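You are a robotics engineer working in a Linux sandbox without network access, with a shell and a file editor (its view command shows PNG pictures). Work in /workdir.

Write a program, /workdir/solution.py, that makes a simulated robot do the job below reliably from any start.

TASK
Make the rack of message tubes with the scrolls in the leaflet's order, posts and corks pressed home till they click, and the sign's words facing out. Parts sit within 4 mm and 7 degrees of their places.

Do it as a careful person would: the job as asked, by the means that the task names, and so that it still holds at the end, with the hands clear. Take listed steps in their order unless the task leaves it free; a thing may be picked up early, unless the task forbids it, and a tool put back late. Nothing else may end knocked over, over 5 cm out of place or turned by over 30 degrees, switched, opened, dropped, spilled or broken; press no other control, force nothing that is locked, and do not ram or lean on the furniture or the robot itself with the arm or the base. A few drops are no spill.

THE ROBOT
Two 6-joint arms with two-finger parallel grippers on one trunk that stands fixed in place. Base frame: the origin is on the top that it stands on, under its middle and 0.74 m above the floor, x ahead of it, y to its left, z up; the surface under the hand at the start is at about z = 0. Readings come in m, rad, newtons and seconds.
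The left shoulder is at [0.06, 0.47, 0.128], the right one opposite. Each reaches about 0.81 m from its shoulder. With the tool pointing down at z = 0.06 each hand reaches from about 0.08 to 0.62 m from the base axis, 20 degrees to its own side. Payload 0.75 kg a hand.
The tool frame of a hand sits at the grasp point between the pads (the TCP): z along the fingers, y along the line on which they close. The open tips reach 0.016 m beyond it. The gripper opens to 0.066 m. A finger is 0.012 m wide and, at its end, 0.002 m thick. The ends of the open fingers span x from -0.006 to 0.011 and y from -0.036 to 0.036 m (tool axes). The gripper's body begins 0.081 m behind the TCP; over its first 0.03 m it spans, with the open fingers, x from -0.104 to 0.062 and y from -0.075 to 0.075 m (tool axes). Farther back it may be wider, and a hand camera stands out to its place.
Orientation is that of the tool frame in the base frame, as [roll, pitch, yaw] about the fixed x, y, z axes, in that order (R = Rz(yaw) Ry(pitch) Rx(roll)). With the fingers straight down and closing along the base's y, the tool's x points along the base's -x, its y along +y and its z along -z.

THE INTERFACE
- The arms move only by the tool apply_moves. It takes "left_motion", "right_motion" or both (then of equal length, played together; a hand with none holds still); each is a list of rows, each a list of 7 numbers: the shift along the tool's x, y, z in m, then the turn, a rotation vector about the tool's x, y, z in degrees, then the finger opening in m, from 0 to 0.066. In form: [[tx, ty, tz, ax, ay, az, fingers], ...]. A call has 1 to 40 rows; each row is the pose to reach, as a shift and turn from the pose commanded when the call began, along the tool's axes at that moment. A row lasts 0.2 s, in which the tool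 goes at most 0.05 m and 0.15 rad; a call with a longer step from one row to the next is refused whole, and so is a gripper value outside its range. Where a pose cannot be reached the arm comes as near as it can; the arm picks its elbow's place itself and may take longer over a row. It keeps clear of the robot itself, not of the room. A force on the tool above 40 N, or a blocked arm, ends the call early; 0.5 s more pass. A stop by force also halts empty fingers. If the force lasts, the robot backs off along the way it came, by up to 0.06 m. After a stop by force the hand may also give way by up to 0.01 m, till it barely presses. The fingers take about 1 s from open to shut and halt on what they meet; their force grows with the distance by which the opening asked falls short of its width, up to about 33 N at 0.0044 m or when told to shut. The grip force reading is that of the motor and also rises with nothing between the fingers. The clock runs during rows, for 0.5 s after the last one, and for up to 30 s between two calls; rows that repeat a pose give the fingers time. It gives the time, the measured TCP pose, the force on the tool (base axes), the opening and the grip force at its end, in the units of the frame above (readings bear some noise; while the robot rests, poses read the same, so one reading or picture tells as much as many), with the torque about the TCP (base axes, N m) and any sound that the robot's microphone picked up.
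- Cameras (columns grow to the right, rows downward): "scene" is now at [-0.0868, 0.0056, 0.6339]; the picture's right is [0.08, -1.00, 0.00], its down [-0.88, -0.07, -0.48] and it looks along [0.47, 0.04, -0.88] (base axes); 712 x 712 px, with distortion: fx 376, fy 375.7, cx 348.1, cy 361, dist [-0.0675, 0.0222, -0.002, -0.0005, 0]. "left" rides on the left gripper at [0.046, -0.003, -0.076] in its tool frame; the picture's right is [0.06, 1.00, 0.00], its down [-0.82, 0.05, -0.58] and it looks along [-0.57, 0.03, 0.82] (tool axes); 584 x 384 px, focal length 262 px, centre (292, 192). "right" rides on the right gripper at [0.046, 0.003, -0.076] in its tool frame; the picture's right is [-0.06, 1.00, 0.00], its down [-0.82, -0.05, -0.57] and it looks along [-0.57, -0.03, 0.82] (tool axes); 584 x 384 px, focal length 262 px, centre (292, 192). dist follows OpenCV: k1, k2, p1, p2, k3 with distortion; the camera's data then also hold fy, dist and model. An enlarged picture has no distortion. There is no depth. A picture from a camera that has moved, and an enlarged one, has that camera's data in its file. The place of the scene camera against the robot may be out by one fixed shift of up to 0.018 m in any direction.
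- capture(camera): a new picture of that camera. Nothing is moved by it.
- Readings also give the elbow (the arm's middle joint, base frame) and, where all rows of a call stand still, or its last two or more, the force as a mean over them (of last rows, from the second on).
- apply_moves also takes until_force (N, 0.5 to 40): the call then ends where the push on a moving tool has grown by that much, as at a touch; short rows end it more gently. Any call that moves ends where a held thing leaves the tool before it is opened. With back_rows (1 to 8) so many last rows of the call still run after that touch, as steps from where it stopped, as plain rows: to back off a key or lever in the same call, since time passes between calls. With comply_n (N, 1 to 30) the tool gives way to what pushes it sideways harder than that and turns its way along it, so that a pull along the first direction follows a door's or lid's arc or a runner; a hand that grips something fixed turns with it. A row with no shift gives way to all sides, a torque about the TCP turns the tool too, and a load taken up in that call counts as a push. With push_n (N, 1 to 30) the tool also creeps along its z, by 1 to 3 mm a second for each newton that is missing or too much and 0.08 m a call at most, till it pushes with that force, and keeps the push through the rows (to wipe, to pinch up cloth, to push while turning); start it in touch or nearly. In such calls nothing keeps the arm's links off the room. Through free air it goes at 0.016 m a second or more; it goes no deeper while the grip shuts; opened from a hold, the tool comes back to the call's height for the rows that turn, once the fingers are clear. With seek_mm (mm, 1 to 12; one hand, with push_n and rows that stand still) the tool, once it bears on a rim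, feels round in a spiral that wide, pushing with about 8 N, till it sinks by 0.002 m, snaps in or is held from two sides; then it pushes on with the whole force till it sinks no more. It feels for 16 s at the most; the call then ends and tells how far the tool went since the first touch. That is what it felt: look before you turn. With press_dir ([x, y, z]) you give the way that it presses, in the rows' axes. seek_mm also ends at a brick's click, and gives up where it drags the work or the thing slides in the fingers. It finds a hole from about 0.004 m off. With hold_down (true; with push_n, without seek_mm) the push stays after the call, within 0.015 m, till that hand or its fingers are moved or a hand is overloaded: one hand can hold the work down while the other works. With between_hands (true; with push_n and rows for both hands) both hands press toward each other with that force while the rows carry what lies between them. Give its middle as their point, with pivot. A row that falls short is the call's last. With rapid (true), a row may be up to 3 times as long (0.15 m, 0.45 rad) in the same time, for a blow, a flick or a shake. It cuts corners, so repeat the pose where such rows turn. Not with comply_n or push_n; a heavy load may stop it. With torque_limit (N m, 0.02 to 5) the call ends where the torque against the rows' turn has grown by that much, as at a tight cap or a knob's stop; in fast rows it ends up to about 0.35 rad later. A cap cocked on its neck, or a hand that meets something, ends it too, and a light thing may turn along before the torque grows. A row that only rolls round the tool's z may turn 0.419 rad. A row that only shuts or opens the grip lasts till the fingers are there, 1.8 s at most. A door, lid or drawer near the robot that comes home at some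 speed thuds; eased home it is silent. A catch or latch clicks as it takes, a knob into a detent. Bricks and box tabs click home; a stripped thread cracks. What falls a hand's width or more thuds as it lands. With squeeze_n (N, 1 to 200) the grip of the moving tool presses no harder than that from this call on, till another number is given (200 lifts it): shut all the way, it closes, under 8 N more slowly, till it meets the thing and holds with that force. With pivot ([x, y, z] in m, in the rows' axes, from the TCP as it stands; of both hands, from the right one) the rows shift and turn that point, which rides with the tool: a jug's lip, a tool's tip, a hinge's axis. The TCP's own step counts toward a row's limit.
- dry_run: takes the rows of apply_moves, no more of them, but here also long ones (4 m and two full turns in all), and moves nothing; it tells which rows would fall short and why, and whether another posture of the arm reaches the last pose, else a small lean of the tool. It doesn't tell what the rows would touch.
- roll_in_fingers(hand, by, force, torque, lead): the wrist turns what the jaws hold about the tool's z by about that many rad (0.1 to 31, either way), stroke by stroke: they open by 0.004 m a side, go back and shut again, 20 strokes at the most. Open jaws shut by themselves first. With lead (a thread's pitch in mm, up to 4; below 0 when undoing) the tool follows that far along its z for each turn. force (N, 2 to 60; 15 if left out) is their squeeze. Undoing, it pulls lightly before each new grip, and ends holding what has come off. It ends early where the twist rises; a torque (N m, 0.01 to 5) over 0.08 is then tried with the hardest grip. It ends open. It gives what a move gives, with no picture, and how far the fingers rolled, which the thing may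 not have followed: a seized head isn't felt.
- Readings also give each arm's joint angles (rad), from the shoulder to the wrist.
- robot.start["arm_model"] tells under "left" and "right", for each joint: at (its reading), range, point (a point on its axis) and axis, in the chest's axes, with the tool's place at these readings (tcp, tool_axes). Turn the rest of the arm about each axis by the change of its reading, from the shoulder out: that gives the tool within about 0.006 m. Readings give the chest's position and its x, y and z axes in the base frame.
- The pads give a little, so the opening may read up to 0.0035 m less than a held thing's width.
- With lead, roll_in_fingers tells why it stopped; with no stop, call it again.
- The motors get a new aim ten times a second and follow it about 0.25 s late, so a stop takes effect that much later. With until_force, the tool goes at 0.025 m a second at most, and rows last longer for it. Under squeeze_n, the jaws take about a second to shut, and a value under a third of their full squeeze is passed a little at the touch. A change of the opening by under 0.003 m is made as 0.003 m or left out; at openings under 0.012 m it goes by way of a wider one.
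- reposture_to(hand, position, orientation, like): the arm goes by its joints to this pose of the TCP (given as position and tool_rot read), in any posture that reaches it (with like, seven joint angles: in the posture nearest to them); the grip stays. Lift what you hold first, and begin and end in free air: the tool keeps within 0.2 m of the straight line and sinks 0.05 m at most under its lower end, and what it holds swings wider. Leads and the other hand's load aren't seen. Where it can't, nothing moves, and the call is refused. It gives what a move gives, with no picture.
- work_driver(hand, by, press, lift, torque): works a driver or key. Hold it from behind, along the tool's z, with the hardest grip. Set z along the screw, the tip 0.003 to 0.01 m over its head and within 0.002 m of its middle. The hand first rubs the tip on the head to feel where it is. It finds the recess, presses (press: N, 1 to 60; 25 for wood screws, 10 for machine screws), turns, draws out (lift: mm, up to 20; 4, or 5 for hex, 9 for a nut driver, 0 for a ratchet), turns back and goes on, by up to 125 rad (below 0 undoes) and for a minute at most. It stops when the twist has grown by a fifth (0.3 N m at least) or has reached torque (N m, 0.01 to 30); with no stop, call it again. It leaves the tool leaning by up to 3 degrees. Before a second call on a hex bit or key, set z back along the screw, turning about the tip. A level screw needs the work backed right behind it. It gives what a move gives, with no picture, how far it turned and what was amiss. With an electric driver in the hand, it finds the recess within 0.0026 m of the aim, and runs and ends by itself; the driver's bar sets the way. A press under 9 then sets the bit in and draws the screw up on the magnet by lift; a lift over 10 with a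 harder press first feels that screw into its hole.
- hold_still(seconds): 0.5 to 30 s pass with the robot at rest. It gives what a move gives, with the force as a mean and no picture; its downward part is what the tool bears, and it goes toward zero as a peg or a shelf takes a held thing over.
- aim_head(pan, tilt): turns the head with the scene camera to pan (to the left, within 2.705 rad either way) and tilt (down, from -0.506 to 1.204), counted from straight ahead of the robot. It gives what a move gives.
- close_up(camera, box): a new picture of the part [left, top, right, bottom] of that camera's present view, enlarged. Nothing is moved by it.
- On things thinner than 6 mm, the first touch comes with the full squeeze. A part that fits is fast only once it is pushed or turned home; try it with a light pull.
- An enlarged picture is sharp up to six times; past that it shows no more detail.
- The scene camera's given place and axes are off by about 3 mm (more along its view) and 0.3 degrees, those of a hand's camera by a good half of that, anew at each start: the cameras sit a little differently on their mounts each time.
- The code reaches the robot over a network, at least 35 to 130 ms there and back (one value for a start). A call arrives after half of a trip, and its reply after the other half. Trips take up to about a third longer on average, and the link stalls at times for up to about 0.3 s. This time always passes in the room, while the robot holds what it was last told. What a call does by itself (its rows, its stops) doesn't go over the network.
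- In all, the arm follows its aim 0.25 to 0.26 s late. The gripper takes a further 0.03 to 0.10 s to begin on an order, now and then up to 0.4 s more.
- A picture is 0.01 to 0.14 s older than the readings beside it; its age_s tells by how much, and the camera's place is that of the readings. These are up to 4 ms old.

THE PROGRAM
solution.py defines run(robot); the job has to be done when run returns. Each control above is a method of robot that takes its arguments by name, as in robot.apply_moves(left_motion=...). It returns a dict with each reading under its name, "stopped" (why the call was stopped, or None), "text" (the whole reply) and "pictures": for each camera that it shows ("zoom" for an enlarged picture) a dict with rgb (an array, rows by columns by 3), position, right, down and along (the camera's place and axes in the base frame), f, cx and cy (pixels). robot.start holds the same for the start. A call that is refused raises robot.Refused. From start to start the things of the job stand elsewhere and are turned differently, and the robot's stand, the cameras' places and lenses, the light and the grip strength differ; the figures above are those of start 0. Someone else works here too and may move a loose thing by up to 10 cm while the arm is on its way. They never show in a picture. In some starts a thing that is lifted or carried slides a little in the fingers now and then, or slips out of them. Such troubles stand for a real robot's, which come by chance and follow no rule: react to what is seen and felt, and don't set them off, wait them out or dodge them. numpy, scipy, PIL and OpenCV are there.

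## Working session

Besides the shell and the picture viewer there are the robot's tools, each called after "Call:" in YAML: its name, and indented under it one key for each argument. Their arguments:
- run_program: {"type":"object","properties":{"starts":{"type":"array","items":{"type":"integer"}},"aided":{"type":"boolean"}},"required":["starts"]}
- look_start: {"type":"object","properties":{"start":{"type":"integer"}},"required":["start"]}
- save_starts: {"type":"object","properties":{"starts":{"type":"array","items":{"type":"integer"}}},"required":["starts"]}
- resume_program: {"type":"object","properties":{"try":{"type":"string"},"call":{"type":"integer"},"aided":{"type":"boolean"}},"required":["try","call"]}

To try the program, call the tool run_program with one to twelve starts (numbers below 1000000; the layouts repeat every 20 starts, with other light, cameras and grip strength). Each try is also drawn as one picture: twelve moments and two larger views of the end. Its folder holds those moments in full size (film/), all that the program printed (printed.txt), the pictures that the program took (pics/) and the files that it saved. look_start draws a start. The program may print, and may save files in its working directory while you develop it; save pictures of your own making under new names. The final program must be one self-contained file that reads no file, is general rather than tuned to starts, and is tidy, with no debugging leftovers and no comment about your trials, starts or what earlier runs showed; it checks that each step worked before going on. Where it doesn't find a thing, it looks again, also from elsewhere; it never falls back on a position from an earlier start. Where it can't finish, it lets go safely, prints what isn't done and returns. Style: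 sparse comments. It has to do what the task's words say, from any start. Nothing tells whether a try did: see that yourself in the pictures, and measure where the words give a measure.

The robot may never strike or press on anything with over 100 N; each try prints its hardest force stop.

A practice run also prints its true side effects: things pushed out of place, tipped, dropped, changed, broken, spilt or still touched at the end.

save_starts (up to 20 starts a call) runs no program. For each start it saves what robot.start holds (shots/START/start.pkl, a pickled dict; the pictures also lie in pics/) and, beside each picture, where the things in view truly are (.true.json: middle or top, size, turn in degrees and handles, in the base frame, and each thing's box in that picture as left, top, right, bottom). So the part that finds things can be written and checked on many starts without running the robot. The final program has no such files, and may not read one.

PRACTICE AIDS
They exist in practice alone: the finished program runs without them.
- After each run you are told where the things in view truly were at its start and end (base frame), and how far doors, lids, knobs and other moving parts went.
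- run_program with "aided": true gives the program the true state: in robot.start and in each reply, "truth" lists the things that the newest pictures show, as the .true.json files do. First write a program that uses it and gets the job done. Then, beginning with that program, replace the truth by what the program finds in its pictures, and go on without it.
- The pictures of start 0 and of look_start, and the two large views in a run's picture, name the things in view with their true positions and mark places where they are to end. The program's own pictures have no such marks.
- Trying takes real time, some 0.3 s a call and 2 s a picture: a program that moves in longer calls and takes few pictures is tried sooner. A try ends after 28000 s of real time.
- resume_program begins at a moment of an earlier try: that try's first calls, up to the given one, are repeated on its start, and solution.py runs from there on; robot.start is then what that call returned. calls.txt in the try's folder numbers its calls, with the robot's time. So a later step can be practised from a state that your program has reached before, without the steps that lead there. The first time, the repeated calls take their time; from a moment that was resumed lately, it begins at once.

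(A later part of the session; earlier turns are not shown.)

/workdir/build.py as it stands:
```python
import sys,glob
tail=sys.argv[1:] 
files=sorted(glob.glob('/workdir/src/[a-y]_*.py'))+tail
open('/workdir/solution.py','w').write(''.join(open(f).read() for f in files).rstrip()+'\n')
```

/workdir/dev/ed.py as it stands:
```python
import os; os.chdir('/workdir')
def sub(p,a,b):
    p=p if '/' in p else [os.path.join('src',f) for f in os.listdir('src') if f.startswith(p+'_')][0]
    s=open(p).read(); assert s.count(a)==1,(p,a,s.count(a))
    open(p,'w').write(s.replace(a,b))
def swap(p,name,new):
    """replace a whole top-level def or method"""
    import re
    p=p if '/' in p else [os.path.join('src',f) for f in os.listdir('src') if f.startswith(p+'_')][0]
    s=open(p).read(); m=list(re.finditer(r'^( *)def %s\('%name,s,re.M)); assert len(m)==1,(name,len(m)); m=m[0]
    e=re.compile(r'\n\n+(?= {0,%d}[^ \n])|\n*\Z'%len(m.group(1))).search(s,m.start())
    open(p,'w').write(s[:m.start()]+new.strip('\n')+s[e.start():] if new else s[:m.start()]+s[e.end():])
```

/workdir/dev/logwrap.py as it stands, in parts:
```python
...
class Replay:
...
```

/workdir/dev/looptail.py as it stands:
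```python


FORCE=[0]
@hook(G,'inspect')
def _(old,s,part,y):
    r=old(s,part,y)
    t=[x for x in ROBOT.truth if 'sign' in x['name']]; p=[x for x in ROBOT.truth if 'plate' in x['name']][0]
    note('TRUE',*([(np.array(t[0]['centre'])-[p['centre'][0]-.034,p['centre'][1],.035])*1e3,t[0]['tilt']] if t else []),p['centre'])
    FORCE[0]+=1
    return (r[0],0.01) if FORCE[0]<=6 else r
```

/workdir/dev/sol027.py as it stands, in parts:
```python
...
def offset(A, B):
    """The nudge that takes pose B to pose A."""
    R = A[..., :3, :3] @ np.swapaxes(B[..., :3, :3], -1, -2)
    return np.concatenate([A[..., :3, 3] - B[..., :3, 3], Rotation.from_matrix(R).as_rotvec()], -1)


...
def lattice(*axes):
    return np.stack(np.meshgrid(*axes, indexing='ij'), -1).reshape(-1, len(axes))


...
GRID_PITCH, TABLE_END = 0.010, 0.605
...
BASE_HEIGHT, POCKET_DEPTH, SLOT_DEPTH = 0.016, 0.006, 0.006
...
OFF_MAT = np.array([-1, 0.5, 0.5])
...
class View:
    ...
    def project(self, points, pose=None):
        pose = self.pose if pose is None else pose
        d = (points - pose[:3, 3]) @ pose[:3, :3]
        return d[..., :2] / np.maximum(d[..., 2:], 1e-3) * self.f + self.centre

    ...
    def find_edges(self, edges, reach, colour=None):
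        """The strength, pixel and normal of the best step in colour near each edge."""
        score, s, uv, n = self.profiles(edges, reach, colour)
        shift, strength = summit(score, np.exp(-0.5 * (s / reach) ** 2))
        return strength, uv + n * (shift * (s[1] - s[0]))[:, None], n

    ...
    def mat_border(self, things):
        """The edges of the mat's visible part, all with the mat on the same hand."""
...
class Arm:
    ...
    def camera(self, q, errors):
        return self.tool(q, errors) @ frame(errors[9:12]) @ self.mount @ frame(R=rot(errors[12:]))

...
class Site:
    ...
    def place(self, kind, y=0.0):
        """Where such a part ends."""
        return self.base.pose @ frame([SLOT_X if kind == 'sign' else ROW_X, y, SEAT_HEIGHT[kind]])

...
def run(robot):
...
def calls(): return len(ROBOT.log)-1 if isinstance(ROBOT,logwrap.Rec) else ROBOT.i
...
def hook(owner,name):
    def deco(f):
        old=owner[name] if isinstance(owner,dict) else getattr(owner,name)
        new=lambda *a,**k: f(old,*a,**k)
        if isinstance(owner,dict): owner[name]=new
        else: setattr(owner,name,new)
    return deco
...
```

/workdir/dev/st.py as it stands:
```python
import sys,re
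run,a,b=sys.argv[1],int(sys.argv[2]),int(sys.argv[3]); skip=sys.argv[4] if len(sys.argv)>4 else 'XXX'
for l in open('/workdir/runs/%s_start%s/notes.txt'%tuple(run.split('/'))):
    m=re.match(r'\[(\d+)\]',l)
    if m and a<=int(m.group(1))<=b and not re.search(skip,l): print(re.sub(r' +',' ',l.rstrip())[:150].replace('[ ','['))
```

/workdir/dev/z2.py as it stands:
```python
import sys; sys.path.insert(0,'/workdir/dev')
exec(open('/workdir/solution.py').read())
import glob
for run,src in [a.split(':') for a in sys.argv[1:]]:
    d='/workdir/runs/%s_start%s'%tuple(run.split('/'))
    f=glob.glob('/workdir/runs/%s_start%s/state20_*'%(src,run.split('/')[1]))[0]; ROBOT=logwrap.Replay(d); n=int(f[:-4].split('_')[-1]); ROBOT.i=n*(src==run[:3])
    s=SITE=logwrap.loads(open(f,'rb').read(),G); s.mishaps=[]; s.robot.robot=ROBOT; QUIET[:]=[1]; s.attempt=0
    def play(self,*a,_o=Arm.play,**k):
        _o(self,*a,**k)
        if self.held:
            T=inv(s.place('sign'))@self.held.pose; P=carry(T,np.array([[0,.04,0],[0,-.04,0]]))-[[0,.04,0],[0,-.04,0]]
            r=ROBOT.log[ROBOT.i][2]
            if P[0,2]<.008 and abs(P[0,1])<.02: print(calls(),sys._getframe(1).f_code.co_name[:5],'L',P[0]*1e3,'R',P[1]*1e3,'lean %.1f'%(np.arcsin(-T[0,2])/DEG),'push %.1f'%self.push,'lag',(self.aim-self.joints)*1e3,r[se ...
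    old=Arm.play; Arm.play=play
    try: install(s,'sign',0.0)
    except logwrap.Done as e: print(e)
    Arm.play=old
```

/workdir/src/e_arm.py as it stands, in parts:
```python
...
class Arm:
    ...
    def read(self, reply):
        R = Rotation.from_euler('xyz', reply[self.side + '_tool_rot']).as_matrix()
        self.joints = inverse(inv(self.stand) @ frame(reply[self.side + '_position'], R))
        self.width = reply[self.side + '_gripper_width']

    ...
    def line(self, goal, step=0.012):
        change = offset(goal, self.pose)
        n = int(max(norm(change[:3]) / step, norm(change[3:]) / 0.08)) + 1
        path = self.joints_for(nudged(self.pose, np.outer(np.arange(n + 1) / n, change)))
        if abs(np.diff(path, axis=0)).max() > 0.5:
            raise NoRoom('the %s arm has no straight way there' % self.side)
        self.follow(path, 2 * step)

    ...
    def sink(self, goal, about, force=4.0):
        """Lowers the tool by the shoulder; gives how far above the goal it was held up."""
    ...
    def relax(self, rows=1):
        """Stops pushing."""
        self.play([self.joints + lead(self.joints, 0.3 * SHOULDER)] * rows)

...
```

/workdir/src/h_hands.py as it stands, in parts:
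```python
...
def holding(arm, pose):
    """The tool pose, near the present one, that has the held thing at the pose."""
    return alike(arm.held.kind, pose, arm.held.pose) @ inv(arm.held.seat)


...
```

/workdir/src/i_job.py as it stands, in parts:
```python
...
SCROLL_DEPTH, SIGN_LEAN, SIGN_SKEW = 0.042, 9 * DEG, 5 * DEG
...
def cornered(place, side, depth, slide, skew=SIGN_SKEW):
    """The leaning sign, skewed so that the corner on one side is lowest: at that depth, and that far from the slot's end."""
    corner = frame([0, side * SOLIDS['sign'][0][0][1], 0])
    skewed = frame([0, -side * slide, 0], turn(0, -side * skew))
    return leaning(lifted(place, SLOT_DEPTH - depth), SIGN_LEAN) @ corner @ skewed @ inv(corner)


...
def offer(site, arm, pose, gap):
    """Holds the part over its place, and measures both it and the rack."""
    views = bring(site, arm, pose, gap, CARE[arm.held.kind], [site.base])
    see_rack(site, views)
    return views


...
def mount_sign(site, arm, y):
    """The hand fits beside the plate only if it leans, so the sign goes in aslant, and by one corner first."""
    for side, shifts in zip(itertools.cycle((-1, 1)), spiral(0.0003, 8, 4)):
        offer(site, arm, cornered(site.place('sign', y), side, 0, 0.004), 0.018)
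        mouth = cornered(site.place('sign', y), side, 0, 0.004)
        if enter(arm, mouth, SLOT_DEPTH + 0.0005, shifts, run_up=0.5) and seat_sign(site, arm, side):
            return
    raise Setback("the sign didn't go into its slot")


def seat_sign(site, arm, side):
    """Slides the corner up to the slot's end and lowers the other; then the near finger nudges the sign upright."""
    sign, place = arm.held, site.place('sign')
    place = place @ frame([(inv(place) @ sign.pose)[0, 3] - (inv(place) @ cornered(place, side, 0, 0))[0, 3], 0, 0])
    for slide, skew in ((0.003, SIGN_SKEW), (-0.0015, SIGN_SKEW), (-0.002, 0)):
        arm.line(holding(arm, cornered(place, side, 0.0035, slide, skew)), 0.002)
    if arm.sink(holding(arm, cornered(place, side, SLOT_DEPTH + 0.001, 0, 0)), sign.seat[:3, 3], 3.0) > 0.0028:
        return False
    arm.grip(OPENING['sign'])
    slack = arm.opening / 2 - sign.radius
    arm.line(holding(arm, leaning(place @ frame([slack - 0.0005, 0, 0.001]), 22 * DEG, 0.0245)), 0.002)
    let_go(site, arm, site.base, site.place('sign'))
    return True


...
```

```bash
cd /workdir; export OMP_NUM_THREADS=1 OPENBLAS_NUM_THREADS=1; sed -i "s/if P\[0,2\]<.008 and abs/if P[:,2].min()<.005 and sys._getframe(2).f_code.co_name!='mount_sign' and abs/; s/,'lag',(self.aim-self.joints)\*1e3,r\[self.side+'_ft_force'\])/)/" dev/z2.py; sed -i "s/ROBOT=logwrap.Replay(d); n=/ROBOT=logwrap.Replay(d); FORCE=[0]; n=/" dev/z2.py;  python3 dev/z2.py 033/53:027 | cut -c1-100 | awk '$2!="sink" || p!="sink" {print} {p=$2}'
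```

```text
14 sweep L [-0.6  3.7 10.3] R [0.6 4.  3.1] lean 9.1 push 2.3
15 sink L [-0.6  3.   7.1] R [0.5 3.3 0.2] lean 8.9 push 3.1
16 sweep L [-1.   1.6  7.1] R [0.2 1.9 0.7] lean 8.9 push -19.3
17 sweep L [-1.5 -1.   7.9] R [-0.2 -0.7  1. ] lean 9.0 push -20.3
18 sweep L [-0.5 -1.4  3.4] R [-0.5 -1.4  3.3] lean 9.0 push 1.0
19 sink L [-0.6 -1.4  2.1] R [-0.6 -1.4  2.2] lean 9.0 push 2.9
21 grip L [-1.  -1.9 -2.6] R [-1.1 -1.9 -1.9] lean 8.9 push 1.2
22 sweep L [12.   0.2  0.3] R [11.7  0.2  0.6] lean 21.9 push -22.1
46 sweep L [-0.5  3.3 10. ] R [0.3 3.6 3.1] lean 9.1 push -0.2
47 sink L [-0.8  2.9  7.1] R [0.1 3.2 0.3] lean 9.0 push 1.4
49 sweep L [-0.9  2.2  7.2] R [0.2 2.4 0.7] lean 8.9 push -21.2
50 sweep L [-1.2 -0.7  7.6] R [ 0.1 -0.4  0.8] lean 9.0 push -21.1
51 sweep L [ 0.1 -1.2  3.5] R [ 0.1 -1.2  3. ] lean 9.1 push 2.3
52 sink L [-0.4 -1.1  1.8] R [-0.4 -1.1  1.8] lean 9.2 push 3.2
59 sweep L [ 0.3 -4.9  3.4] R [-0.9 -4.6 10.5] lean 8.9 push 0.3
60 sink L [ 0.7 -5.2  0.4] R [-0.7 -4.9  7.5] lean 9.0 push 2.6
62 sweep L [ 0.7 -2.9  3.7] R [-0.2 -2.7 10.5] lean 9.0 push -4.2
63 sweep L [0.2 1.1 3.3] R [-1.1  1.4 10.2] lean 8.9 push 0.8
64 sweep L [0.8 0.9 0. ] R [0.5 0.9 0.4] lean 8.6 push -22.0
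65 sink L [ 0.8  1.  -0.3] R [ 0.7  1.  -0.1] lean 8.6 push -0.1
70 grip L [ 0.7  1.  -3.4] R [ 0.6  1.  -3. ] lean 8.6 push 0.2
71 sweep L [12.4  0.1 -0.5] R [12.3  0.1 -0.1] lean 21.9 push -22.2
96 sink L [-0.   4.3 10.8] R [1.4 4.7 3.6] lean 9.3 push 4.9
97 sweep L [-2.   3.6 10.6] R [-0.5  3.9  3.9] lean 9.0 push 0.3
98 sink L [-1.4  3.6  8.8] R [-0.   3.9  1.9] lean 9.2 push 3.6
99 sweep L [-1.1  2.7 10.1] R [-0.   3.   3.2] lean 9.0 push 0.7
100 sink L [-1.   2.6  7.6] R [0.1 2.9 0.7] lean 9.1 push 2.5
102 sweep L [-1.4  2.4  7.6] R [-0.5  2.7  1.1] lean 8.8 push -21.4
103 sweep L [-1.7 -1.5  6.9] R [-0.6 -1.2  0.4] lean 8.8 push -22.5
104 sweep L [-1.1 -1.   3.6] R [-1.1 -1.   3.2] lean 9.1 push 2.4
105 sink L [-1.1 -1.2  2. ] R [-0.9 -1.2  2.1] lean 9.2 push 3.3
112 sweep L [ 0.5 -4.9  3.1] R [-1.1 -4.6  9.9] lean 9.0 push 1.9
113 sink L [ 0.3 -5.5 -0.4] R [-1.3 -5.2  6.8] lean 9.0 push 1.9
114 sweep L [ 0.2 -3.9  2.7] R [-0.8 -3.6  9.9] lean 9.1 push -7.0
115 sweep L [0.1 1.1 3.4] R [-1.1  1.4 10.3] lean 9.2 push 2.2
116 sweep L [0.2 0.8 0.5] R [-0.2  0.8  0.8] lean 9.0 push -20.3
117 sink L [-0.   0.9 -0.3] R [-0.1  0.9 -0.3] lean 8.8 push -0.2
122 grip L [-0.2  0.6 -2.7] R [-0.3  0.6 -2.4] lean 8.6 push 0.3
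123 sweep L [12.4 -0.6 -0. ] R [12.2 -0.6  0.3] lean 21.9 push -21.5
147 sweep L [-0.7  2.5  9. ] R [-0.   2.8  2.2] lean 9.1 push 0.3
148 sink L [-0.9  2.3  8. ] R [-0.2  2.6  1.3] lean 9.1 push 2.2
150 sweep L [-1.   2.4  8.5] R [0.2 2.7 2. ] lean 8.8 push -17.6
151 sweep L [-1.  -0.4  8. ] R [ 0.4 -0.1  0.9] lean 8.9 push -21.1
152 sweep L [-0.2 -1.   3.1] R [-0.2 -1.   2.8] lean 9.0 push 0.8
153 sink L [ 0.2 -0.9  0.2] R [ 0.2 -0.9  0.5] lean 9.0 push -0.9
161 grip L [-0.1 -0.8 -4. ] R [-0.1 -0.8 -3. ] lean 8.7 push -0.4
162 sweep L [11.8 -0.7 -0.5] R [11.8 -0.7 -0.3] lean 21.3 push -21.6
```

```bash
cd /workdir; export OMP_NUM_THREADS=1 OPENBLAS_NUM_THREADS=1; cat > /tmp/e1.py <<'EOF'
exec(open('/workdir/dev/ed.py').read())
sub('i','''    for slide, skew in ((0.003, SIGN_SKEW), (-0.0015, SIGN_SKEW), (-0.002, 0)):
        arm.line(holding(arm, cornered(place, side, 0.0035, slide, skew)), 0.002)
    if arm.sink(holding(arm, cornered(place, side, SLOT_DEPTH + 0.001, 0, 0)), sign.seat[:3, 3], 3.0) > 0.0028:
        return False
''','''    for way in ((0.002, 0.003), (0.003, -0.0015), (0.004, -0.002, 0)):
        arm.line(holding(arm, cornered(place, side, *way)), 0.002)
    if arm.sink(holding(arm, cornered(place, side, SLOT_DEPTH + 0.0005, 0, 0)), sign.seat[:3, 3], 5.0) > 0.0018:
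        return False
    arm.relax()
''')
sub('i','''        offer(site, arm, cornered(site.place('sign', y), side, 0, 0.004), 0.018)
''','''        try:
            offer(site, arm, cornered(site.place('sign', y), side, 0, 0.004), 0.018)
        except NoRoom:
            continue
''')
EOF
python3 /tmp/e1.py; python3 build.py dev/devtail.py dev/looptail.py; python3 dev/st.py 027/55 130 300 'xxxx' | cut -c1-130 | sed -n '/STEP 4/,$p' | head -120
```

```text
[144] STEP 4 plate 0
[144] PLAN plate cost 0.653 right from [-95.3 0.1 21.7] up 1.0 pitch 12 goal cpu 0.0
[148] fit plate r7 [-0.8 -7.3 -1.4 -6.2 1. 0.6] 0.833 unlocated
[151] sink 1 [0.5 -1.1 -1.6 -4.4 3.1 -0.3] push -1.6 snap
[152] grip 0 42.8
[157] fit plate r4 [1.9 -1. 0.5 -8.9 10.2 0.3] 0.49 unlocated
[157] fit plate r12 [0. 0. -0. -1.2 13.9 0.8] 0.502 unlocated
[157] fit plate r12 [-0.5 -1.7 0.1 27.9 -8.2 16.4] 0.238 unlocated
[157] fit plate r12 [-0.7 2.8 -6.2 89.6 1.8 1.9] 0.218 unlocated
[157] fit plate r12 [-0.9 3. -2.3 24.8 0.5 -7.4] 0.182 unlocated
[157] fit plate r12 [-0.8 1.8 1.2 6.4 -2.1 4.3] 0.225 unlocated
[157] fit base r5 [-0.5 1.7 0.2 -0.1 -0. -0.2] 0.793 unlocated
[157] ENTER plate right tilt 12
[158] peck [-0.5 0.5 -1.9 -2.8 0.1 8.1] push -4.7
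[159] peck [-0.6 -0.1 -1.7 0.5 0.6 2.3] push -2.6
[160] peck [1.1 0.2 2.9 5.9 -2.7 4.4] push 1.7
[161] sink 1 [1.8 0.4 9. 7.9 -4.6 -0.6] push 5.4 snap
[162] peck [-1.9 0.7 2.8 3.8 -2.8 10.1] push 2.7
[163] sink 1 [-2. 0.8 8.7 3.9 -2.7 5.9] push 5.9 snap
[164] peck [-0.7 0.5 2.8 2.6 -2.5 3.7] push 2.3
[165] sink 1 [0.2 0.4 8.7 7.6 -4.5 -1.9] push 6.2 snap
[166] peck [0.7 -0.1 2.7 3.4 -2.3 -1.6] push 2.0
[167] sink 1 [1.6 0. 8.7 5.4 -2.3 -7. ] push 5.3 snap
[168] peck [0.9 -0.2 2.7 0.4 -2.4 -1.3] push 0.3
[169] sink 1 [0.5 -0.5 8.7 7.6 -6.5 -2.5] push 6.2 snap
[169] ENTERED 0
[173] fit plate r4 [0.2 0.8 -0.4 -24.1 1.9 5.5] 0.485 unlocated
[173] fit plate r12 [-0.1 5.2 -1.1 -10.9 2.8 1.9] 0.433 unlocated
[173] fit plate r12 [-0.2 4.1 -5.7 -98.6 9.4 -31.6] 0.194 unlocated
[173] fit plate r12 [-0.5 -0.8 -2.4 86.2 -6.5 2.2] 0.229 unlocated
[173] fit plate r12 [0.1 5.7 1.7 -19.9 3.9 1.1] 0.171 unlocated
[173] fit plate r12 [0.3 1. 3.9 21.6 3.1 5.2] 0.215 unlocated
[173] fit base r5 [0.6 1.2 0.2 0.1 -0.1 0.6] 0.782 unlocated
[173] ENTER plate right tilt 12
[174] peck [-0.6 1.1 -0. 0.6 -4.5 3.8] push -1.7
[175] peck [-0.2 0.9 -0.2 4.6 -4.6 4.9] push -0.7
[176] peck [1.3 0.8 1.9 4.5 -2.8 2.3] push -0.1
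[177] sink 1 [2.3 -0.1 7.9 5.6 -4.8 0.2] push 3.5 snap
[178] peck [0.2 0.2 2.1 0.2 -2.5 1.6] push 0.9
[179] sink 1 [0.3 0.8 7.9 6.2 -4.5 -2.1] push 4.9 snap
[180] peck [0.1 -0.2 2.1 4.5 -4.9 4.6] push 3.2
[180] sink 0 [-0.6 -1.8 8.1 4.5 -4.9 1.6] push 3.2 snap
[181] peck [1.6 -0.2 2. 5.6 -4.9 3.5] push 1.8
[182] sink 1 [2.1 -0.2 8.1 5.5 -2.8 -1.3] push 4.4 snap
[183] peck [0.2 0.8 2.1 5.2 -4.5 3. ] push 1.8
[184] sink 1 [-0.8 1.3 7.9 10.3 -5.6 1.1] push 5.5 snap
[184] ENTERED 0
[188] fit plate r4 [0.1 0.1 -0. -25.5 -0.4 1.3] 0.473 unlocated
[188] fit plate r12 [0. -0. 0. -0.3 -1.3 -0.2] 0.472 unlocated
[188] fit plate r12 [-1.2 1.4 -1.2 -19.9 -7.1 0.5] 0.2 unlocated
[188] fit plate r12 [-0.6 -0.4 -3.2 100.9 -10. -0.3] 0.239 unlocated
[188] fit plate r12 [-0.8 2.8 -3.8 30.6 -1.3 -3.5] 0.19 unlocated
[188] fit plate r12 [-0.4 0.8 4.8 37.1 -4.3 0.9] 0.252 unlocated
[188] fit base r5 [0.5 1.1 0.2 0. 0.1 0.3] 0.793 unlocated
[188] ENTER plate right tilt 14
[189] peck [0.9 -0.3 -1. 1.5 -1.7 2.8] push -1.1
[190] peck [-1.4 0.6 -1. 5.2 3.4 3.6] push 0.1
[191] peck [-2.1 0.9 2. 2.1 0.2 4.7] push 2.1
[192] sink 1 [-1. 1. 7.8 7.1 -1.6 1.1] push 5.4 snap
[193] peck [0.3 0.1 1.6 1.1 -0.6 1.2] push 0.6
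[194] sink 1 [1.2 0.8 7.6 7.2 -3.6 -1.2] push 5.7 snap
[195] peck [0.2 0.2 1.8 5.1 -5.7 2.6] push 2.7
[196] sink 1 [-0.3 -0.6 7.7 7.1 -7.6 -0.8] push 6.8 snap
[197] peck [0.3 0.8 1.9 3.1 -1.6 -0.8] push 0.4
[198] sink 1 [1.7 0.5 7.8 5. -3.5 -4. ] push 4.1 snap
[199] peck [-1.8 1.8 1.9 6.7 -3.2 -0. ] push 2.8
[200] sink 1 [-2.3 2.2 8. 6.7 -3.2 -1.4] push 6.0 snap
[200] ENTERED 0
[204] fit plate r4 [0. -0. 0. -22.5 0.5 0.8] 0.462 unlocated
[204] fit plate r12 [0.5 4.5 -4.1 27.4 -11.8 3.5] 0.44 unlocated
[204] fit plate r12 [-0.8 4.5 0.7 -73.5 7. -24. ] 0.224 unlocated
[204] fit plate r12 [-0.4 -0.5 -2.6 102.3 0.4 6.7] 0.222 unlocated
[204] fit plate r12 [-0.4 0.1 -6.9 20.8 -1. -1.3] 0.183 unlocated
[204] fit plate r12 [-0. 3.4 -0.2 -38.3 2.4 2.1] 0.126 unlocated
[204] fit base r5 [0.5 0.8 0.2 -0.1 -0.1 -0.1] 0.768 unlocated
[204] ENTER plate right tilt 15
[205] peck [-1.1 -0.1 -2.8 2.1 -1.4 3.7] push 0.9
[206] peck [2.2 -1.3 0.5 -1. -0.9 -4.3] push -0.4
[207] peck [0.2 1.2 1.5 6.2 -5.5 5.3] push 1.4
[208] sink 1 [-0.4 0.7 7.6 8.3 -3.6 5.9] push 4.8 snap
[209] peck [1.3 1. 1.4 -0.2 -5. -0.9] push -1.2
[210] sink 1 [2. 2.2 7.4 8.9 -9. -1.5] push 4.9 snap
[211] peck [0.3 0.9 1.6 6.8 -5.2 2.2] push 2.0
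[212] sink 1 [-1.5 0.9 7.6 10.7 -8. -0.1] push 6.7 snap
[213] peck [-0.8 -0.1 1.7 -0. -0.5 1.3] push 1.7
[214] sink 1 [-0. -0.4 7.6 7. -3.4 -0.1] push 5.7 snap
[215] peck [0.2 -0.2 1.4 4.1 -1.5 3.8] push 1.9
[216] sink 1 [-0. 0.8 7.3 6.1 -3.4 2.2] push 5.7 snap
[216] ENTERED 0
[220] fit plate r4 [-0.1 0.6 -0.6 -12.5 -9.5 -2.8] 0.459 unlocated
[220] fit plate r12 [0.9 3.9 -2.3 6.3 6. 9.2] 0.411 unlocated
[220] fit plate r12 [-0.3 -0.3 -1.2 -21.7 -5.4 12. ] 0.22 unlocated
[220] fit plate r12 [0.1 -0.8 -1.5 70.9 -3.6 -5.7] 0.217 unlocated
[220] fit plate r12 [-0.7 1.2 -3.3 29.3 -5.9 3.8] 0.174 unlocated
[220] fit plate r12 [0. 0.5 -1.4 33.1 -0.6 5.7] 0.167 unlocated
[220] fit base r5 [0.3 0.8 0.2 -0.1 -0.1 0.2] 0.773 unlocated
[220] ENTER plate right tilt 16
[221] peck [0.4 0.5 -1. -0.7 -2.5 3.4] push -1.3
[222] peck [0. 0.4 0.5 4.4 -1.6 5.8] push 0.8
[223] peck [-0.2 0.1 1. 5.6 -6.4 0.3] push 3.4
[223] sink 0 [-1.3 -1.3 7. 5.6 -6.4 -3.4] push 3.4 snap
[224] peck [-0.3 0. 0.8 3.7 -1.4 -3.2] push 2.1
[225] sink 1 [1.1 -0. 6.7 3.7 -1.4 -6.1] push 5.3 snap
[226] peck [-0.5 -0.1 0.8 3.9 -4.6 4. ] push 2.8
[227] sink 1 [-1.5 0.7 6.7 8. -2.8 2.9] push 6.3 snap
[228] peck [-0.3 0.5 0.7 2.1 -1.9 3.9] push 0.6
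[229] sink 1 [0.5 -0.6 6.6 4.2 -3.9 3. ] push 3.9 snap
[230] peck [0.3 0.3 0.5 3.8 -1.5 -0.1] push 0.7
[231] sink 1 [1.2 1.5 6.6 5.8 -1.5 -3. ] push 4.1 snap
[231] ENTERED 0
[231] SETBACK the plate didn't go over the pins
[231] RECOVER
[269] fit base r5 [0.2 0.7 0.1 -0.3 -2. -0.6] 0.928
[269] fit tube block r5 [0. 0.2 0. 0.7 -1.4 0.3] 0.862
[269] fit scroll block r5 [0.1 0.2 0. -0. -1.1 -0.4] 0.908
[269] fit sign r5 [0.1 0.1 -0.1 0.5 0.9 -0.8] 0.774
[269] fit tube r5 [0.1 0.2 0. -0.2 0.8 -0. ] 0.677
[269] fit tube r5 [-0. 0.3 -0.2 0.4 0.2 0. ] 0.505
[269] fit tube r5 [-0. 0.2 0. -0.5 0.3 -0. ] 0.485
[269] fit tube r5 [-0.1 -0.1 0.3 -3.4 -0. 0.8] 0.378
```

Call:
resume_program:
  try: "027_start53"
  call: 613
  aided: true

```text
start 53: the program ran to its end; ended at 1275 s after 159 calls; force stops 0; side effects: none; picture: runs/034_start53/film.png
truly, at the start (base frame, m): rack top plate middle [0.27, -0.035, 0.021], turned -90.0 degrees; message tube middle [0.512, 0.26, 0.053], turned -117.0 degrees; pink message scroll middle [0.437, -0.342, 0.046], turned -90.0 degrees; message tube middle [0.387, 0.346, 0.053], turned 104.0 degrees; yellow message scroll middle [0.437, -0.201, 0.046], turned -90.0 degrees; message tube middle [0.334, 0.316, 0.053], turned 161.0 degrees; green message scroll middle [0.437, -0.389, 0.046], turned -90.0 degrees; message tube middle [0.498, 0.09, 0.053], turned 21.0 degrees; blue message scroll middle [0.437, -0.248, 0.046], turned -90.0 degrees; message tube middle [0.395, 0.147, 0.053], turned -18.0 degrees; purple message scroll middle [0.437, -0.295, 0.046], turned -90.0 degrees; rack sign middle [0.27, -0.275, 0.025], turned -90.0 degrees; rack post middle [0.31, 0.176, 0.019], turned 72.0 degrees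; rack post middle [0.168, -0.063, 0.009], turned 44.0 degrees; cork stopper middle [0.479, 0.36, 0.021], turned 80.0 degrees; cork stopper middle [0.508, 0.211, 0.021], turned 152.0 degrees
truly, at the end (base frame, m): rack top plate middle [0.387, -0.044, 0.069], turned -89.0 degrees; message tube middle [0.387, -0.084, 0.063], turned -137.0 degrees; pink message scroll middle [0.386, 0.036, 0.057], turned -40.0 degrees; message tube middle [0.386, 0.037, 0.063], turned 64.0 degrees; yellow message scroll middle [0.387, -0.006, 0.057], turned -46.0 degrees; message tube middle [0.386, -0.005, 0.063], turned 131.0 degrees; green message scroll middle [0.386, -0.045, 0.057], turned -49.0 degrees; message tube middle [0.387, -0.123, 0.063], turned 11.0 degrees; blue message scroll middle [0.387, -0.085, 0.057], turned -89.0 degrees; message tube middle [0.387, -0.044, 0.063], turned -39.0 degrees; purple message scroll middle [0.386, -0.124, 0.057], turned -72.0 degrees; rack sign middle [0.352, -0.045, 0.035], turned -89.0 degrees; rack post middle [0.385, 0.066, 0.051], turned -114.0 degrees; rack post middle [0.387, -0.154, 0.051], turned -164.0 degrees; cork stopper middle [0.387, -0.123, 0.107], turned -11.0 degrees; cork stopper middle [0.386, 0.037, 0.107], turned 142.0 degrees
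```

```bash
cd /workdir; for d in $(ls -d runs/* | tail -1); do echo $d; grep -v "peck\|grip\|RECOVER\|fit sign\|ENTER sign\|INSPECT" $d/notes.txt | cut -c1-100 | head -70; done
```

```text
runs/034_start53
[0] STEP 20 sign 0
[0] PLAN sign cost 1.14 right from [ -95.1 -239.9   24.9] up 1.0 pitch 0 goal cpu 0.0
[6]   sink 1 [-1.4 -1.7 -0.4 -4.9  8.3  6.5] push 3.1 snap
[12]   fit base r5 [-0.1  0.1  0.1  0.2 -0.5 -0.6] 0.589 
[16]   sink 1 [ 1.2  1.2  3.8  3.5 -8.7 -3.6] push 4.5 snap
[18]   sink 1 [ 0.3 -1.7  0.4 -6.2 -2.3 -3.8] push 2.0 snap
[18] ENTERED 1
[26]   sink 5 [-0.4 -1.3 -0.2 -8.9 -1.1 -2.1] push 2.9 snap
[29] LETGO sign [11.6 -0.7  0.2]
[34]   fit base r5 [-0.6 -1.8  0.1 -0.5  2.   2.9] 0.59 
[34] TRUE [ 0. -1.  0.] 0 [0.388, -0.038, 0.069]
[40]   fit base r5 [-0.   0.   0.2 -0.9  2.5 -0.4] 0.671 
[40] TRUE [ 0. -1.  0.] 0 [0.388, -0.038, 0.069]
[40] PLAN sign cost 49.2 right from [-11.9  -3.   35.2] up 1.0 pitch 0 goal cpu 0.0
[45]   sink 1 [-0.8  0.3  0.6  0.8 -1.9  2.2] push 2.1 snap
[50]   fit base r5 [ 0.2 -0.1 -0.   0.1  1.1  0.9] 0.566 
[54]   sink 1 [-0.3  0.2  2.9 -0.3 -6.2 -0.7] push 4.3 snap
[56]   sink 1 [ 0.8  0.9  4.   4.8 -4.4 -4.4] push 4.6 snap
[59]   sink 2 [-0.2 -1.3  0.9 -3.2 -2.2 -4.1] push 3.5 snap
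[59] ENTERED 1
[67]   sink 5 [-0.3 -1.6 -0.3 -7.8 -1.4  0.4] push 4.4 snap
[70] LETGO sign [11.1 -0.2 -0.3]
[75]   fit base r5 [-0.6 -2.6 -0.1 -0.7  1.9  5.2] 0.631 
[75] TRUE [0. 0. 0.] 0 [0.387, -0.041, 0.069]
[81]   fit base r5 [-0.2  0.   0.2 -1.2  2.1 -0.8] 0.733 
[81] TRUE [0. 0. 0.] 0 [0.387, -0.041, 0.069]
[81] PLAN sign cost 49.2 right from [-12.5  -5.8  35.3] up 1.0 pitch 0 goal cpu 0.0
[86]   sink 1 [-0.3 -0.4  0.6  1.4  0.7 -0.1] push 3.2 snap
[91]   fit base r5 [ 0.3 -0.1 -0.1 -0.1  1.3  1.1] 0.553 
[94]   sink 0 [ 0.6  0.   5.5  5.3 -4.5 -3.7] push 3.3 snap
[97]   sink 2 [-0.2  0.3  1.7  0.5 -1.2  1.7] push 4.4 snap
[99]   sink 1 [ 0.9  0.3  3.5  5.1 -6.7 -6.1] push 5.0 snap
[102]   sink 2 [ 0.1 -0.8 -0.7 -4.5  0.9 -1. ] push 1.6 snap
[102] ENTERED 1
[108]   sink 3 [-0.4 -1.6  0.3 -8.2  1.5 -0.7] push 3.1 snap
[111] LETGO sign [12.   0.2  0.1]
[116]   fit base r5 [-0.9 -2.4  0.2 -0.9  2.   7.1] 0.583 
[116] TRUE [0. 0. 0.] 0 [0.387, -0.043, 0.069]
[122]   fit base r5 [ 0.2  0.   0.1 -1.4  1.7 -0.6] 0.669 
[122] TRUE [0. 0. 0.] 0 [0.387, -0.043, 0.069]
[122] PLAN sign cost 49.1 right from [-13.   -8.5  35.2] up 1.0 pitch 0 goal cpu 0.0
[128]   sink 2 [-0.7 -0.  -0.7 -0.2  0.3 -0.8] push 2.9 snap
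[133]   fit base r5 [ 0.2  0.   0.1 -0.5  1.2 -0.2] 0.555 
[137]   sink 1 [-0.2  0.5  2.7  2.8 -1.6  3.8] push 3.8 snap
[140]   sink 2 [ 0.1 -0.3  0.8 -1.5 -1.9 -3.3] push 3.5 snap
[140] ENTERED 1
[146]   sink 3 [-0.4 -0.8  0.6 -5.3 -3.1 -0.9] push 2.4 snap
[149] LETGO sign [12.4 -0.5  0.3]
[154]   fit base r5 [-0.5 -0.8  0.1 -1.2  1.6  2.1] 0.591 
[154] TRUE [-1. -1.  0.] 0 [0.387, -0.044, 0.069]
```

```bash
cd /workdir; export OMP_NUM_THREADS=1 OPENBLAS_NUM_THREADS=1; python3 dev/st.py 027/55 270 330 'peck' | cut -c1-130 | head -30; grep -c unlocated runs/02[47]_start*/notes.txt | tr '\n' ' '; python3 - <<'EOF'
import cv2,numpy as np
d='/workdir/runs/027_start55/'
a=[cv2.imread(d+f) for f in ('o0148.jpg','o0157.jpg')]
s=cv2.imread(d+'o0157s.jpg'); print(s.shape)
W=np.zeros((768,584+768,3),'u1'); W[:384,:584]=a[0]; W[384:,:584]=a[1]; W[:,584:]=cv2.resize(s,(768,768)); cv2.imwrite('/workdir/v/a.png',W)
EOF
```

```text
[273] fit plate r4 [-1.5 2.4 -1.3 -11.1 -3.9 -1.4] 0.711
[273] fit plate r12 [-0. 0.1 -0. -0.3 -2.4 -0.1] 0.709
[273] fit base r5 [0.1 -0. 0.2 -0. -0.6 0.9] 0.781
[273] ENTER plate right tilt 17
[277] sink 1 [-0.9 1.5 8.3 4.1 -5.4 5.6] push 4.4 snap
[279] sink 1 [-0.8 -0. 3.7 1.7 -1.4 -1.2] push 3.0 snap
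[282] sink 2 [0.1 -0.2 -0.1 -4.9 3.9 4.7] push -0.9 snap
[282] ENTERED 1
[282] LETGO plate [0.1 -0.2 0.9]
[284] grip 56 55.8
[287] fit base r5 [-0.6 0.3 0.4 0.7 0.1 1.8] 0.762 unlocated
[287] fit plate r8 [-0.1 -0.2 -0.2 0.1 -11.9 -0.3] 0.696 unlocated
[287] INSPECT plate 1 -0.235
[287] STEP 5 tube -0.08
[287] PLAN tube cost 2.08 left from [141.3 115.4 52.3] up 1.0 pitch 42 goal cpu 0.3
[292] fit tube r7 [-1.1 -0.5 -0.1 -0.1 0.5 -0. ] 0.469 unlocated
[292] fit tube r7 [0.5 -2.3 -0.2 -0.2 -0.2 0. ] 0.386 unlocated
[292] ENDS tube up 1.0 0.161 0.184
[295] sink 1 [-1.3 0.6 -1.5 -0.5 -1.6 -3.5] push 0.6 snap
[296] grip 0 24
[301] fit tube r4 [0.9 0.5 -0.2 -1.3 -13.6 -0. ] 0.552 unlocated
[301] fit tube r12 [-0. 0.1 0. -2.2 -2.3 -0. ] 0.551 unlocated
[301] fit tube r12 [-0. 0.1 0. -2.2 -2.3 -0. ] 0.551 unlocated
[301] fit tube r12 [-0. -0. 2. 0.4 -2. 0. ] 0.525 unlocated
[301] ENDS tube up 1.0 0.184 0.126
[301] fit base r5 [0.3 -0. 0.1 0.1 -1.7 -0.9] 0.708 unlocated
[301] ENTER tube left tilt 42
[305] sink 1 [0.4 0.6 -1.5 -0.1 2.2 1. ] push 1.8 snap
[305] ENTERED 1
[306] ENTER tube left tilt 42
runs/024_start40/notes.txt:23 runs/024_start41/notes.txt:2 runs/024_start42/notes.txt:0 runs/024_start43/notes.txt:31 runs/024_start44/notes.txt:0 runs/024_start45/notes.txt:9 runs/024_start46/notes.txt:9 runs/024_start47/notes.txt:8 runs/027_start48/notes.txt:0 runs/027_start49/notes.txt:38 runs/027_start50/notes.txt:0 runs/027_start51/notes.txt:0 runs/027_start52/notes.txt:0 runs/027_start53/notes.txt:6 runs/027_start54/notes.txt:6 runs/027_start55/notes.txt:89 runs/027_start56/notes.txt:0 runs/027_start57/notes.txt:0 runs/027_start58/notes.txt:2 runs/027_start59/notes.txt:4 (712, 712, 3)
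```

View /workdir/v/a.png

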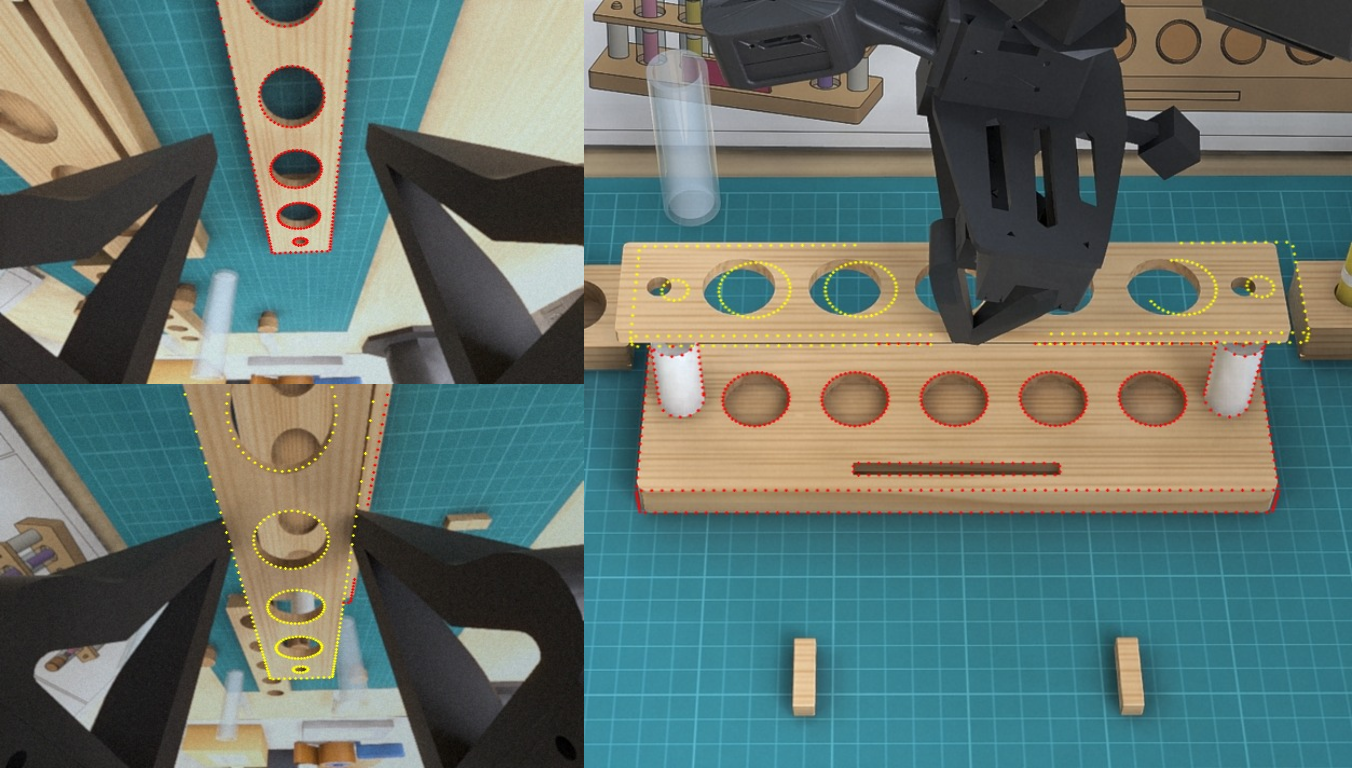

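```bash
cd /workdir; export OMP_NUM_THREADS=1 OPENBLAS_NUM_THREADS=1; cat > dev/c1.py <<'EOF'
import sys; sys.path.insert(0,'/workdir/dev')
exec(open(sys.argv[1]).read())
d='/workdir/runs/%s_start%s'%tuple(sys.argv[2].split('/')); ROBOT=logwrap.Replay(d,int(sys.argv[3]))
INFO=[]
@hook(View,'find_grid')
def _(old,s,reach):
    r=old(s,reach); P,q,n=r; m=((s.project(P)-q)*n).sum(1); INFO[:]=[len(P),round(float(np.mean(abs(m)<.5)),2)]; return r
@hook(View,'miscount')
def _(old,s,t):
    r=old(s,t); edges=s.mat_border(t); shifts = lattice([0, -1, 1], [0, -1, 1], [0]) * GRID_PITCH
    INFO.extend([r[:2]*1e3,[int((s.find_edges(edges - np.r_[shift, 0, 0, 0], 2, OFF_MAT)[0] > 0.06).sum()) for shift in shifts]]); return r
@hook(Arm,'look')
def _(old,s,*a,**k):
    e=s.errors.copy(); v=old(s,*a,**k)
    print(calls(),s.side[0],int(v.located),*INFO,'moved',offset(v.pose,s.camera(s.joints,e))*1e3, 'res %.1f'%(norm(offset(s.views[-1][1],v.pose)[:3])*1e3) if v.located else '')
    return v
try: run(ROBOT)
except logwrap.Done as e: print(e)
EOF
python3 dev/c1.py dev/sol027.py 027/55 335
```

```text
12 l 1 954 0.85 [0. 0.] [259, 218, 214, 66, 29, 25, 43, 10, 9] moved [-13.2   0.6  -4.1  60.4 -43.9 -38.5] res 0.0
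15 l 1 569 0.86 [0. 0.] [235, 186, 183, 45, 2, 0, 44, 2, 4] moved [-0.2 -0.2  0.2 -0.5 -1.   0.1] res 0.4
18 l 0 638 0.77 moved [0. 0. 0. 0. 0. 0.] 
21 l 1 629 0.93 [0. 0.] [154, 107, 103, 45, 1, 1, 44, 0, 1] moved [-0.6  0.3 -0.   1.2 -4.8  0.1] res 0.3
24 l 1 1067 0.91 [0. 0.] [201, 155, 141, 44, 2, 0, 55, 7, 5] moved [-0.6 -0.6 -0.2  2.  -0.4 -0. ] res 0.3
28 r 0 1049 0.81 moved [0. 0. 0. 0. 0. 0.] 
31 r 0 736 0.79 moved [0. 0. 0. 0. 0. 0.] 
34 r 0 606 0.72 moved [0. 0. 0. 0. 0. 0.] 
37 r 1 691 0.88 [0. 0.] [148, 100, 106, 52, 14, 17, 35, 1, 2] moved [-14.4  -4.6   1.6  81.8  33.5 -17.2] res 0.1
40 r 1 1074 0.85 [0. 0.] [227, 159, 174, 59, 20, 19, 63, 13, 16] moved [-0.2  1.  -0.1 -3.  -1.1 -0.2] res 0.2
44 l 1 430 0.93 [0. 0.] [72, 37, 41, 27, 4, 18, 27, 3, 12] moved [ 0.   0.5 -0.1  0.3  1.2  0.4] res 0.4
49 l 1 348 0.95 [0. 0.] [20, 17, 15, 1, 2, 0, 3, 2, 0] moved [-0.   0.1 -0.1  0.1  0.4  0.3] res 0.3
58 l 1 122 0.94 [0. 0.] [33, 21, 20, 8, 0, 1, 8, 0, 0] moved [ 0.3 -0.2  0.   0.7  0.1 -0.1] res 0.3
67 l 1 326 0.95 [0. 0.] [26, 20, 19, 6, 0, 1, 6, 0, 0] moved [ 0.3  0.   0.3 -0.8 -0.4  0.1] res 0.4
76 l 1 335 0.9 [0. 0.] [167, 104, 106, 45, 2, 4, 44, 2, 5] moved [ 0.   0.1  0.   0.1 -0.6  0.2] res 0.3
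85 l 1 304 0.93 [0. 0.] [217, 155, 157, 45, 4, 1, 42, 3, 5] moved [ 0.1 -0.1  0.1  0.6 -0.2  0.1] res 0.3
99 l 1 416 0.96 [0. 0.] [47, 30, 30, 18, 1, 2, 19, 1, 1] moved [ 0.1  0.3 -0.3  0.7  0.2  0. ] res 0.2
104 l 1 143 0.94 [0. 0.] [44, 33, 32, 11, 0, 0, 12, 0, 0] moved [ 0.   0.  -0.   0.1  0.  -0. ] res 0.1
113 l 1 167 0.97 [0. 0.] [23, 19, 17, 1, 0, 1, 3, 0, 0] moved [ 0.2 -0.   0.1 -0.3 -0.1  0.1] res 0.4
122 l 1 317 0.98 [0. 0.] [53, 34, 34, 20, 0, 0, 21, 1, 3] moved [-0.  -0.   0.   0.  -0.1  0.1] res 0.3
131 l 1 546 0.9 [0. 0.] [140, 111, 98, 42, 29, 5, 35, 26, 8] moved [ 0.3  0.  -0.1  0.8 -1.   1. ] res 0.5
148 r 0 486 0.86 [ 0. 10.] [155, 158, 188, 1, 1, 34, 1, 1, 32] moved [0. 0. 0. 0. 0. 0.] 
156 r 0 231 0.76 moved [0. 0. 0. 0. 0. 0.] 
172 r 0 238 0.77 moved [0. 0. 0. 0. 0. 0.] 
187 r 0 224 0.82 moved [0. 0. 0. 0. 0. 0.] 
203 r 0 208 0.54 moved [0. 0. 0. 0. 0. 0.] 
219 r 0 239 0.51 moved [0. 0. 0. 0. 0. 0.] 
setback: the plate didn't go over the pins
241 l 1 987 0.89 [0. 0.] [124, 89, 87, 41, 15, 16, 32, 2, 2] moved [-0.1 -0.1  0.   0.1 -0.2 -0.1] res 0.7
244 l 1 424 0.85 [0. 0.] [187, 157, 162, 40, 14, 17, 29, 7, 15] moved [ 0.1 -0.1  0.  -0.  -0.1 -0.1] res 1.2
247 l 0 722 0.83 moved [0. 0. 0. 0. 0. 0.] 
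250 l 1 286 0.93 [0. 0.] [123, 68, 62, 54, 1, 1, 53, 0, 0] moved [ 0.   0.   0.  -0.1 -0.3 -0. ] res 0.8
253 l 1 667 0.91 [0. 0.] [108, 89, 88, 17, 0, 0, 28, 11, 11] moved [-0.1 -0.1  0.   0.1 -0.2 -0. ] res 1.1
257 r 1 632 0.86 [0. 0.] [78, 46, 38, 32, 21, 6, 43, 2, 2] moved [-0.9  5.1  0.1  0.4 -7.4 -0.4] res 0.1
260 r 0 290 0.8 moved [0. 0. 0. 0. 0. 0.] 
263 r 0 419 0.77 moved [0. 0. 0. 0. 0. 0.] 
266 r 1 219 0.89 [0. 0.] [50, 30, 28, 18, 1, 1, 17, 1, 0] moved [-0.1 -0.1 -0.1  0.1  0.1 -0.1] res 0.4
269 r 1 313 0.91 [0. 0.] [94, 74, 69, 5, 0, 0, 7, 3, 4] moved [-0.1  0.  -0.  -0.1  0.  -0. ] res 0.2
272 r 1 299 0.94 [0. 0.] [106, 109, 94, 25, 22, 21, 25, 17, 17] moved [-1.1  0.8  0.9 -0.2 -0.1 -0. ] res 0.3
286 r 0 568 0.84 moved [0. 0. 0. 0. 0. 0.] 
291 l 0 325 0.81 moved [0. 0. 0. 0. 0. 0.] 
300 l 0 524 0.84 moved [0. 0. 0. 0. 0. 0.] 
313 l 1 540 0.88 [0. 0.] [173, 151, 128, 71, 60, 38, 35, 29, 6] moved [-0.  -0.  -0.1  0.3 -0.   0.1] res 0.7
317 l 1 561 0.87 [0. 0.] [193, 168, 163, 16, 5, 4, 26, 10, 11] moved [ 0.1 -0.1  0.1  0.1 -0.1  0. ] res 0.4
326 l 1 607 0.85 [0. 0.] [141, 114, 112, 43, 31, 20, 24, 17, 2] moved [ 0.   0.  -0.   0.1 -0.   0. ] res 0.3
(335, 'apply_moves')
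```

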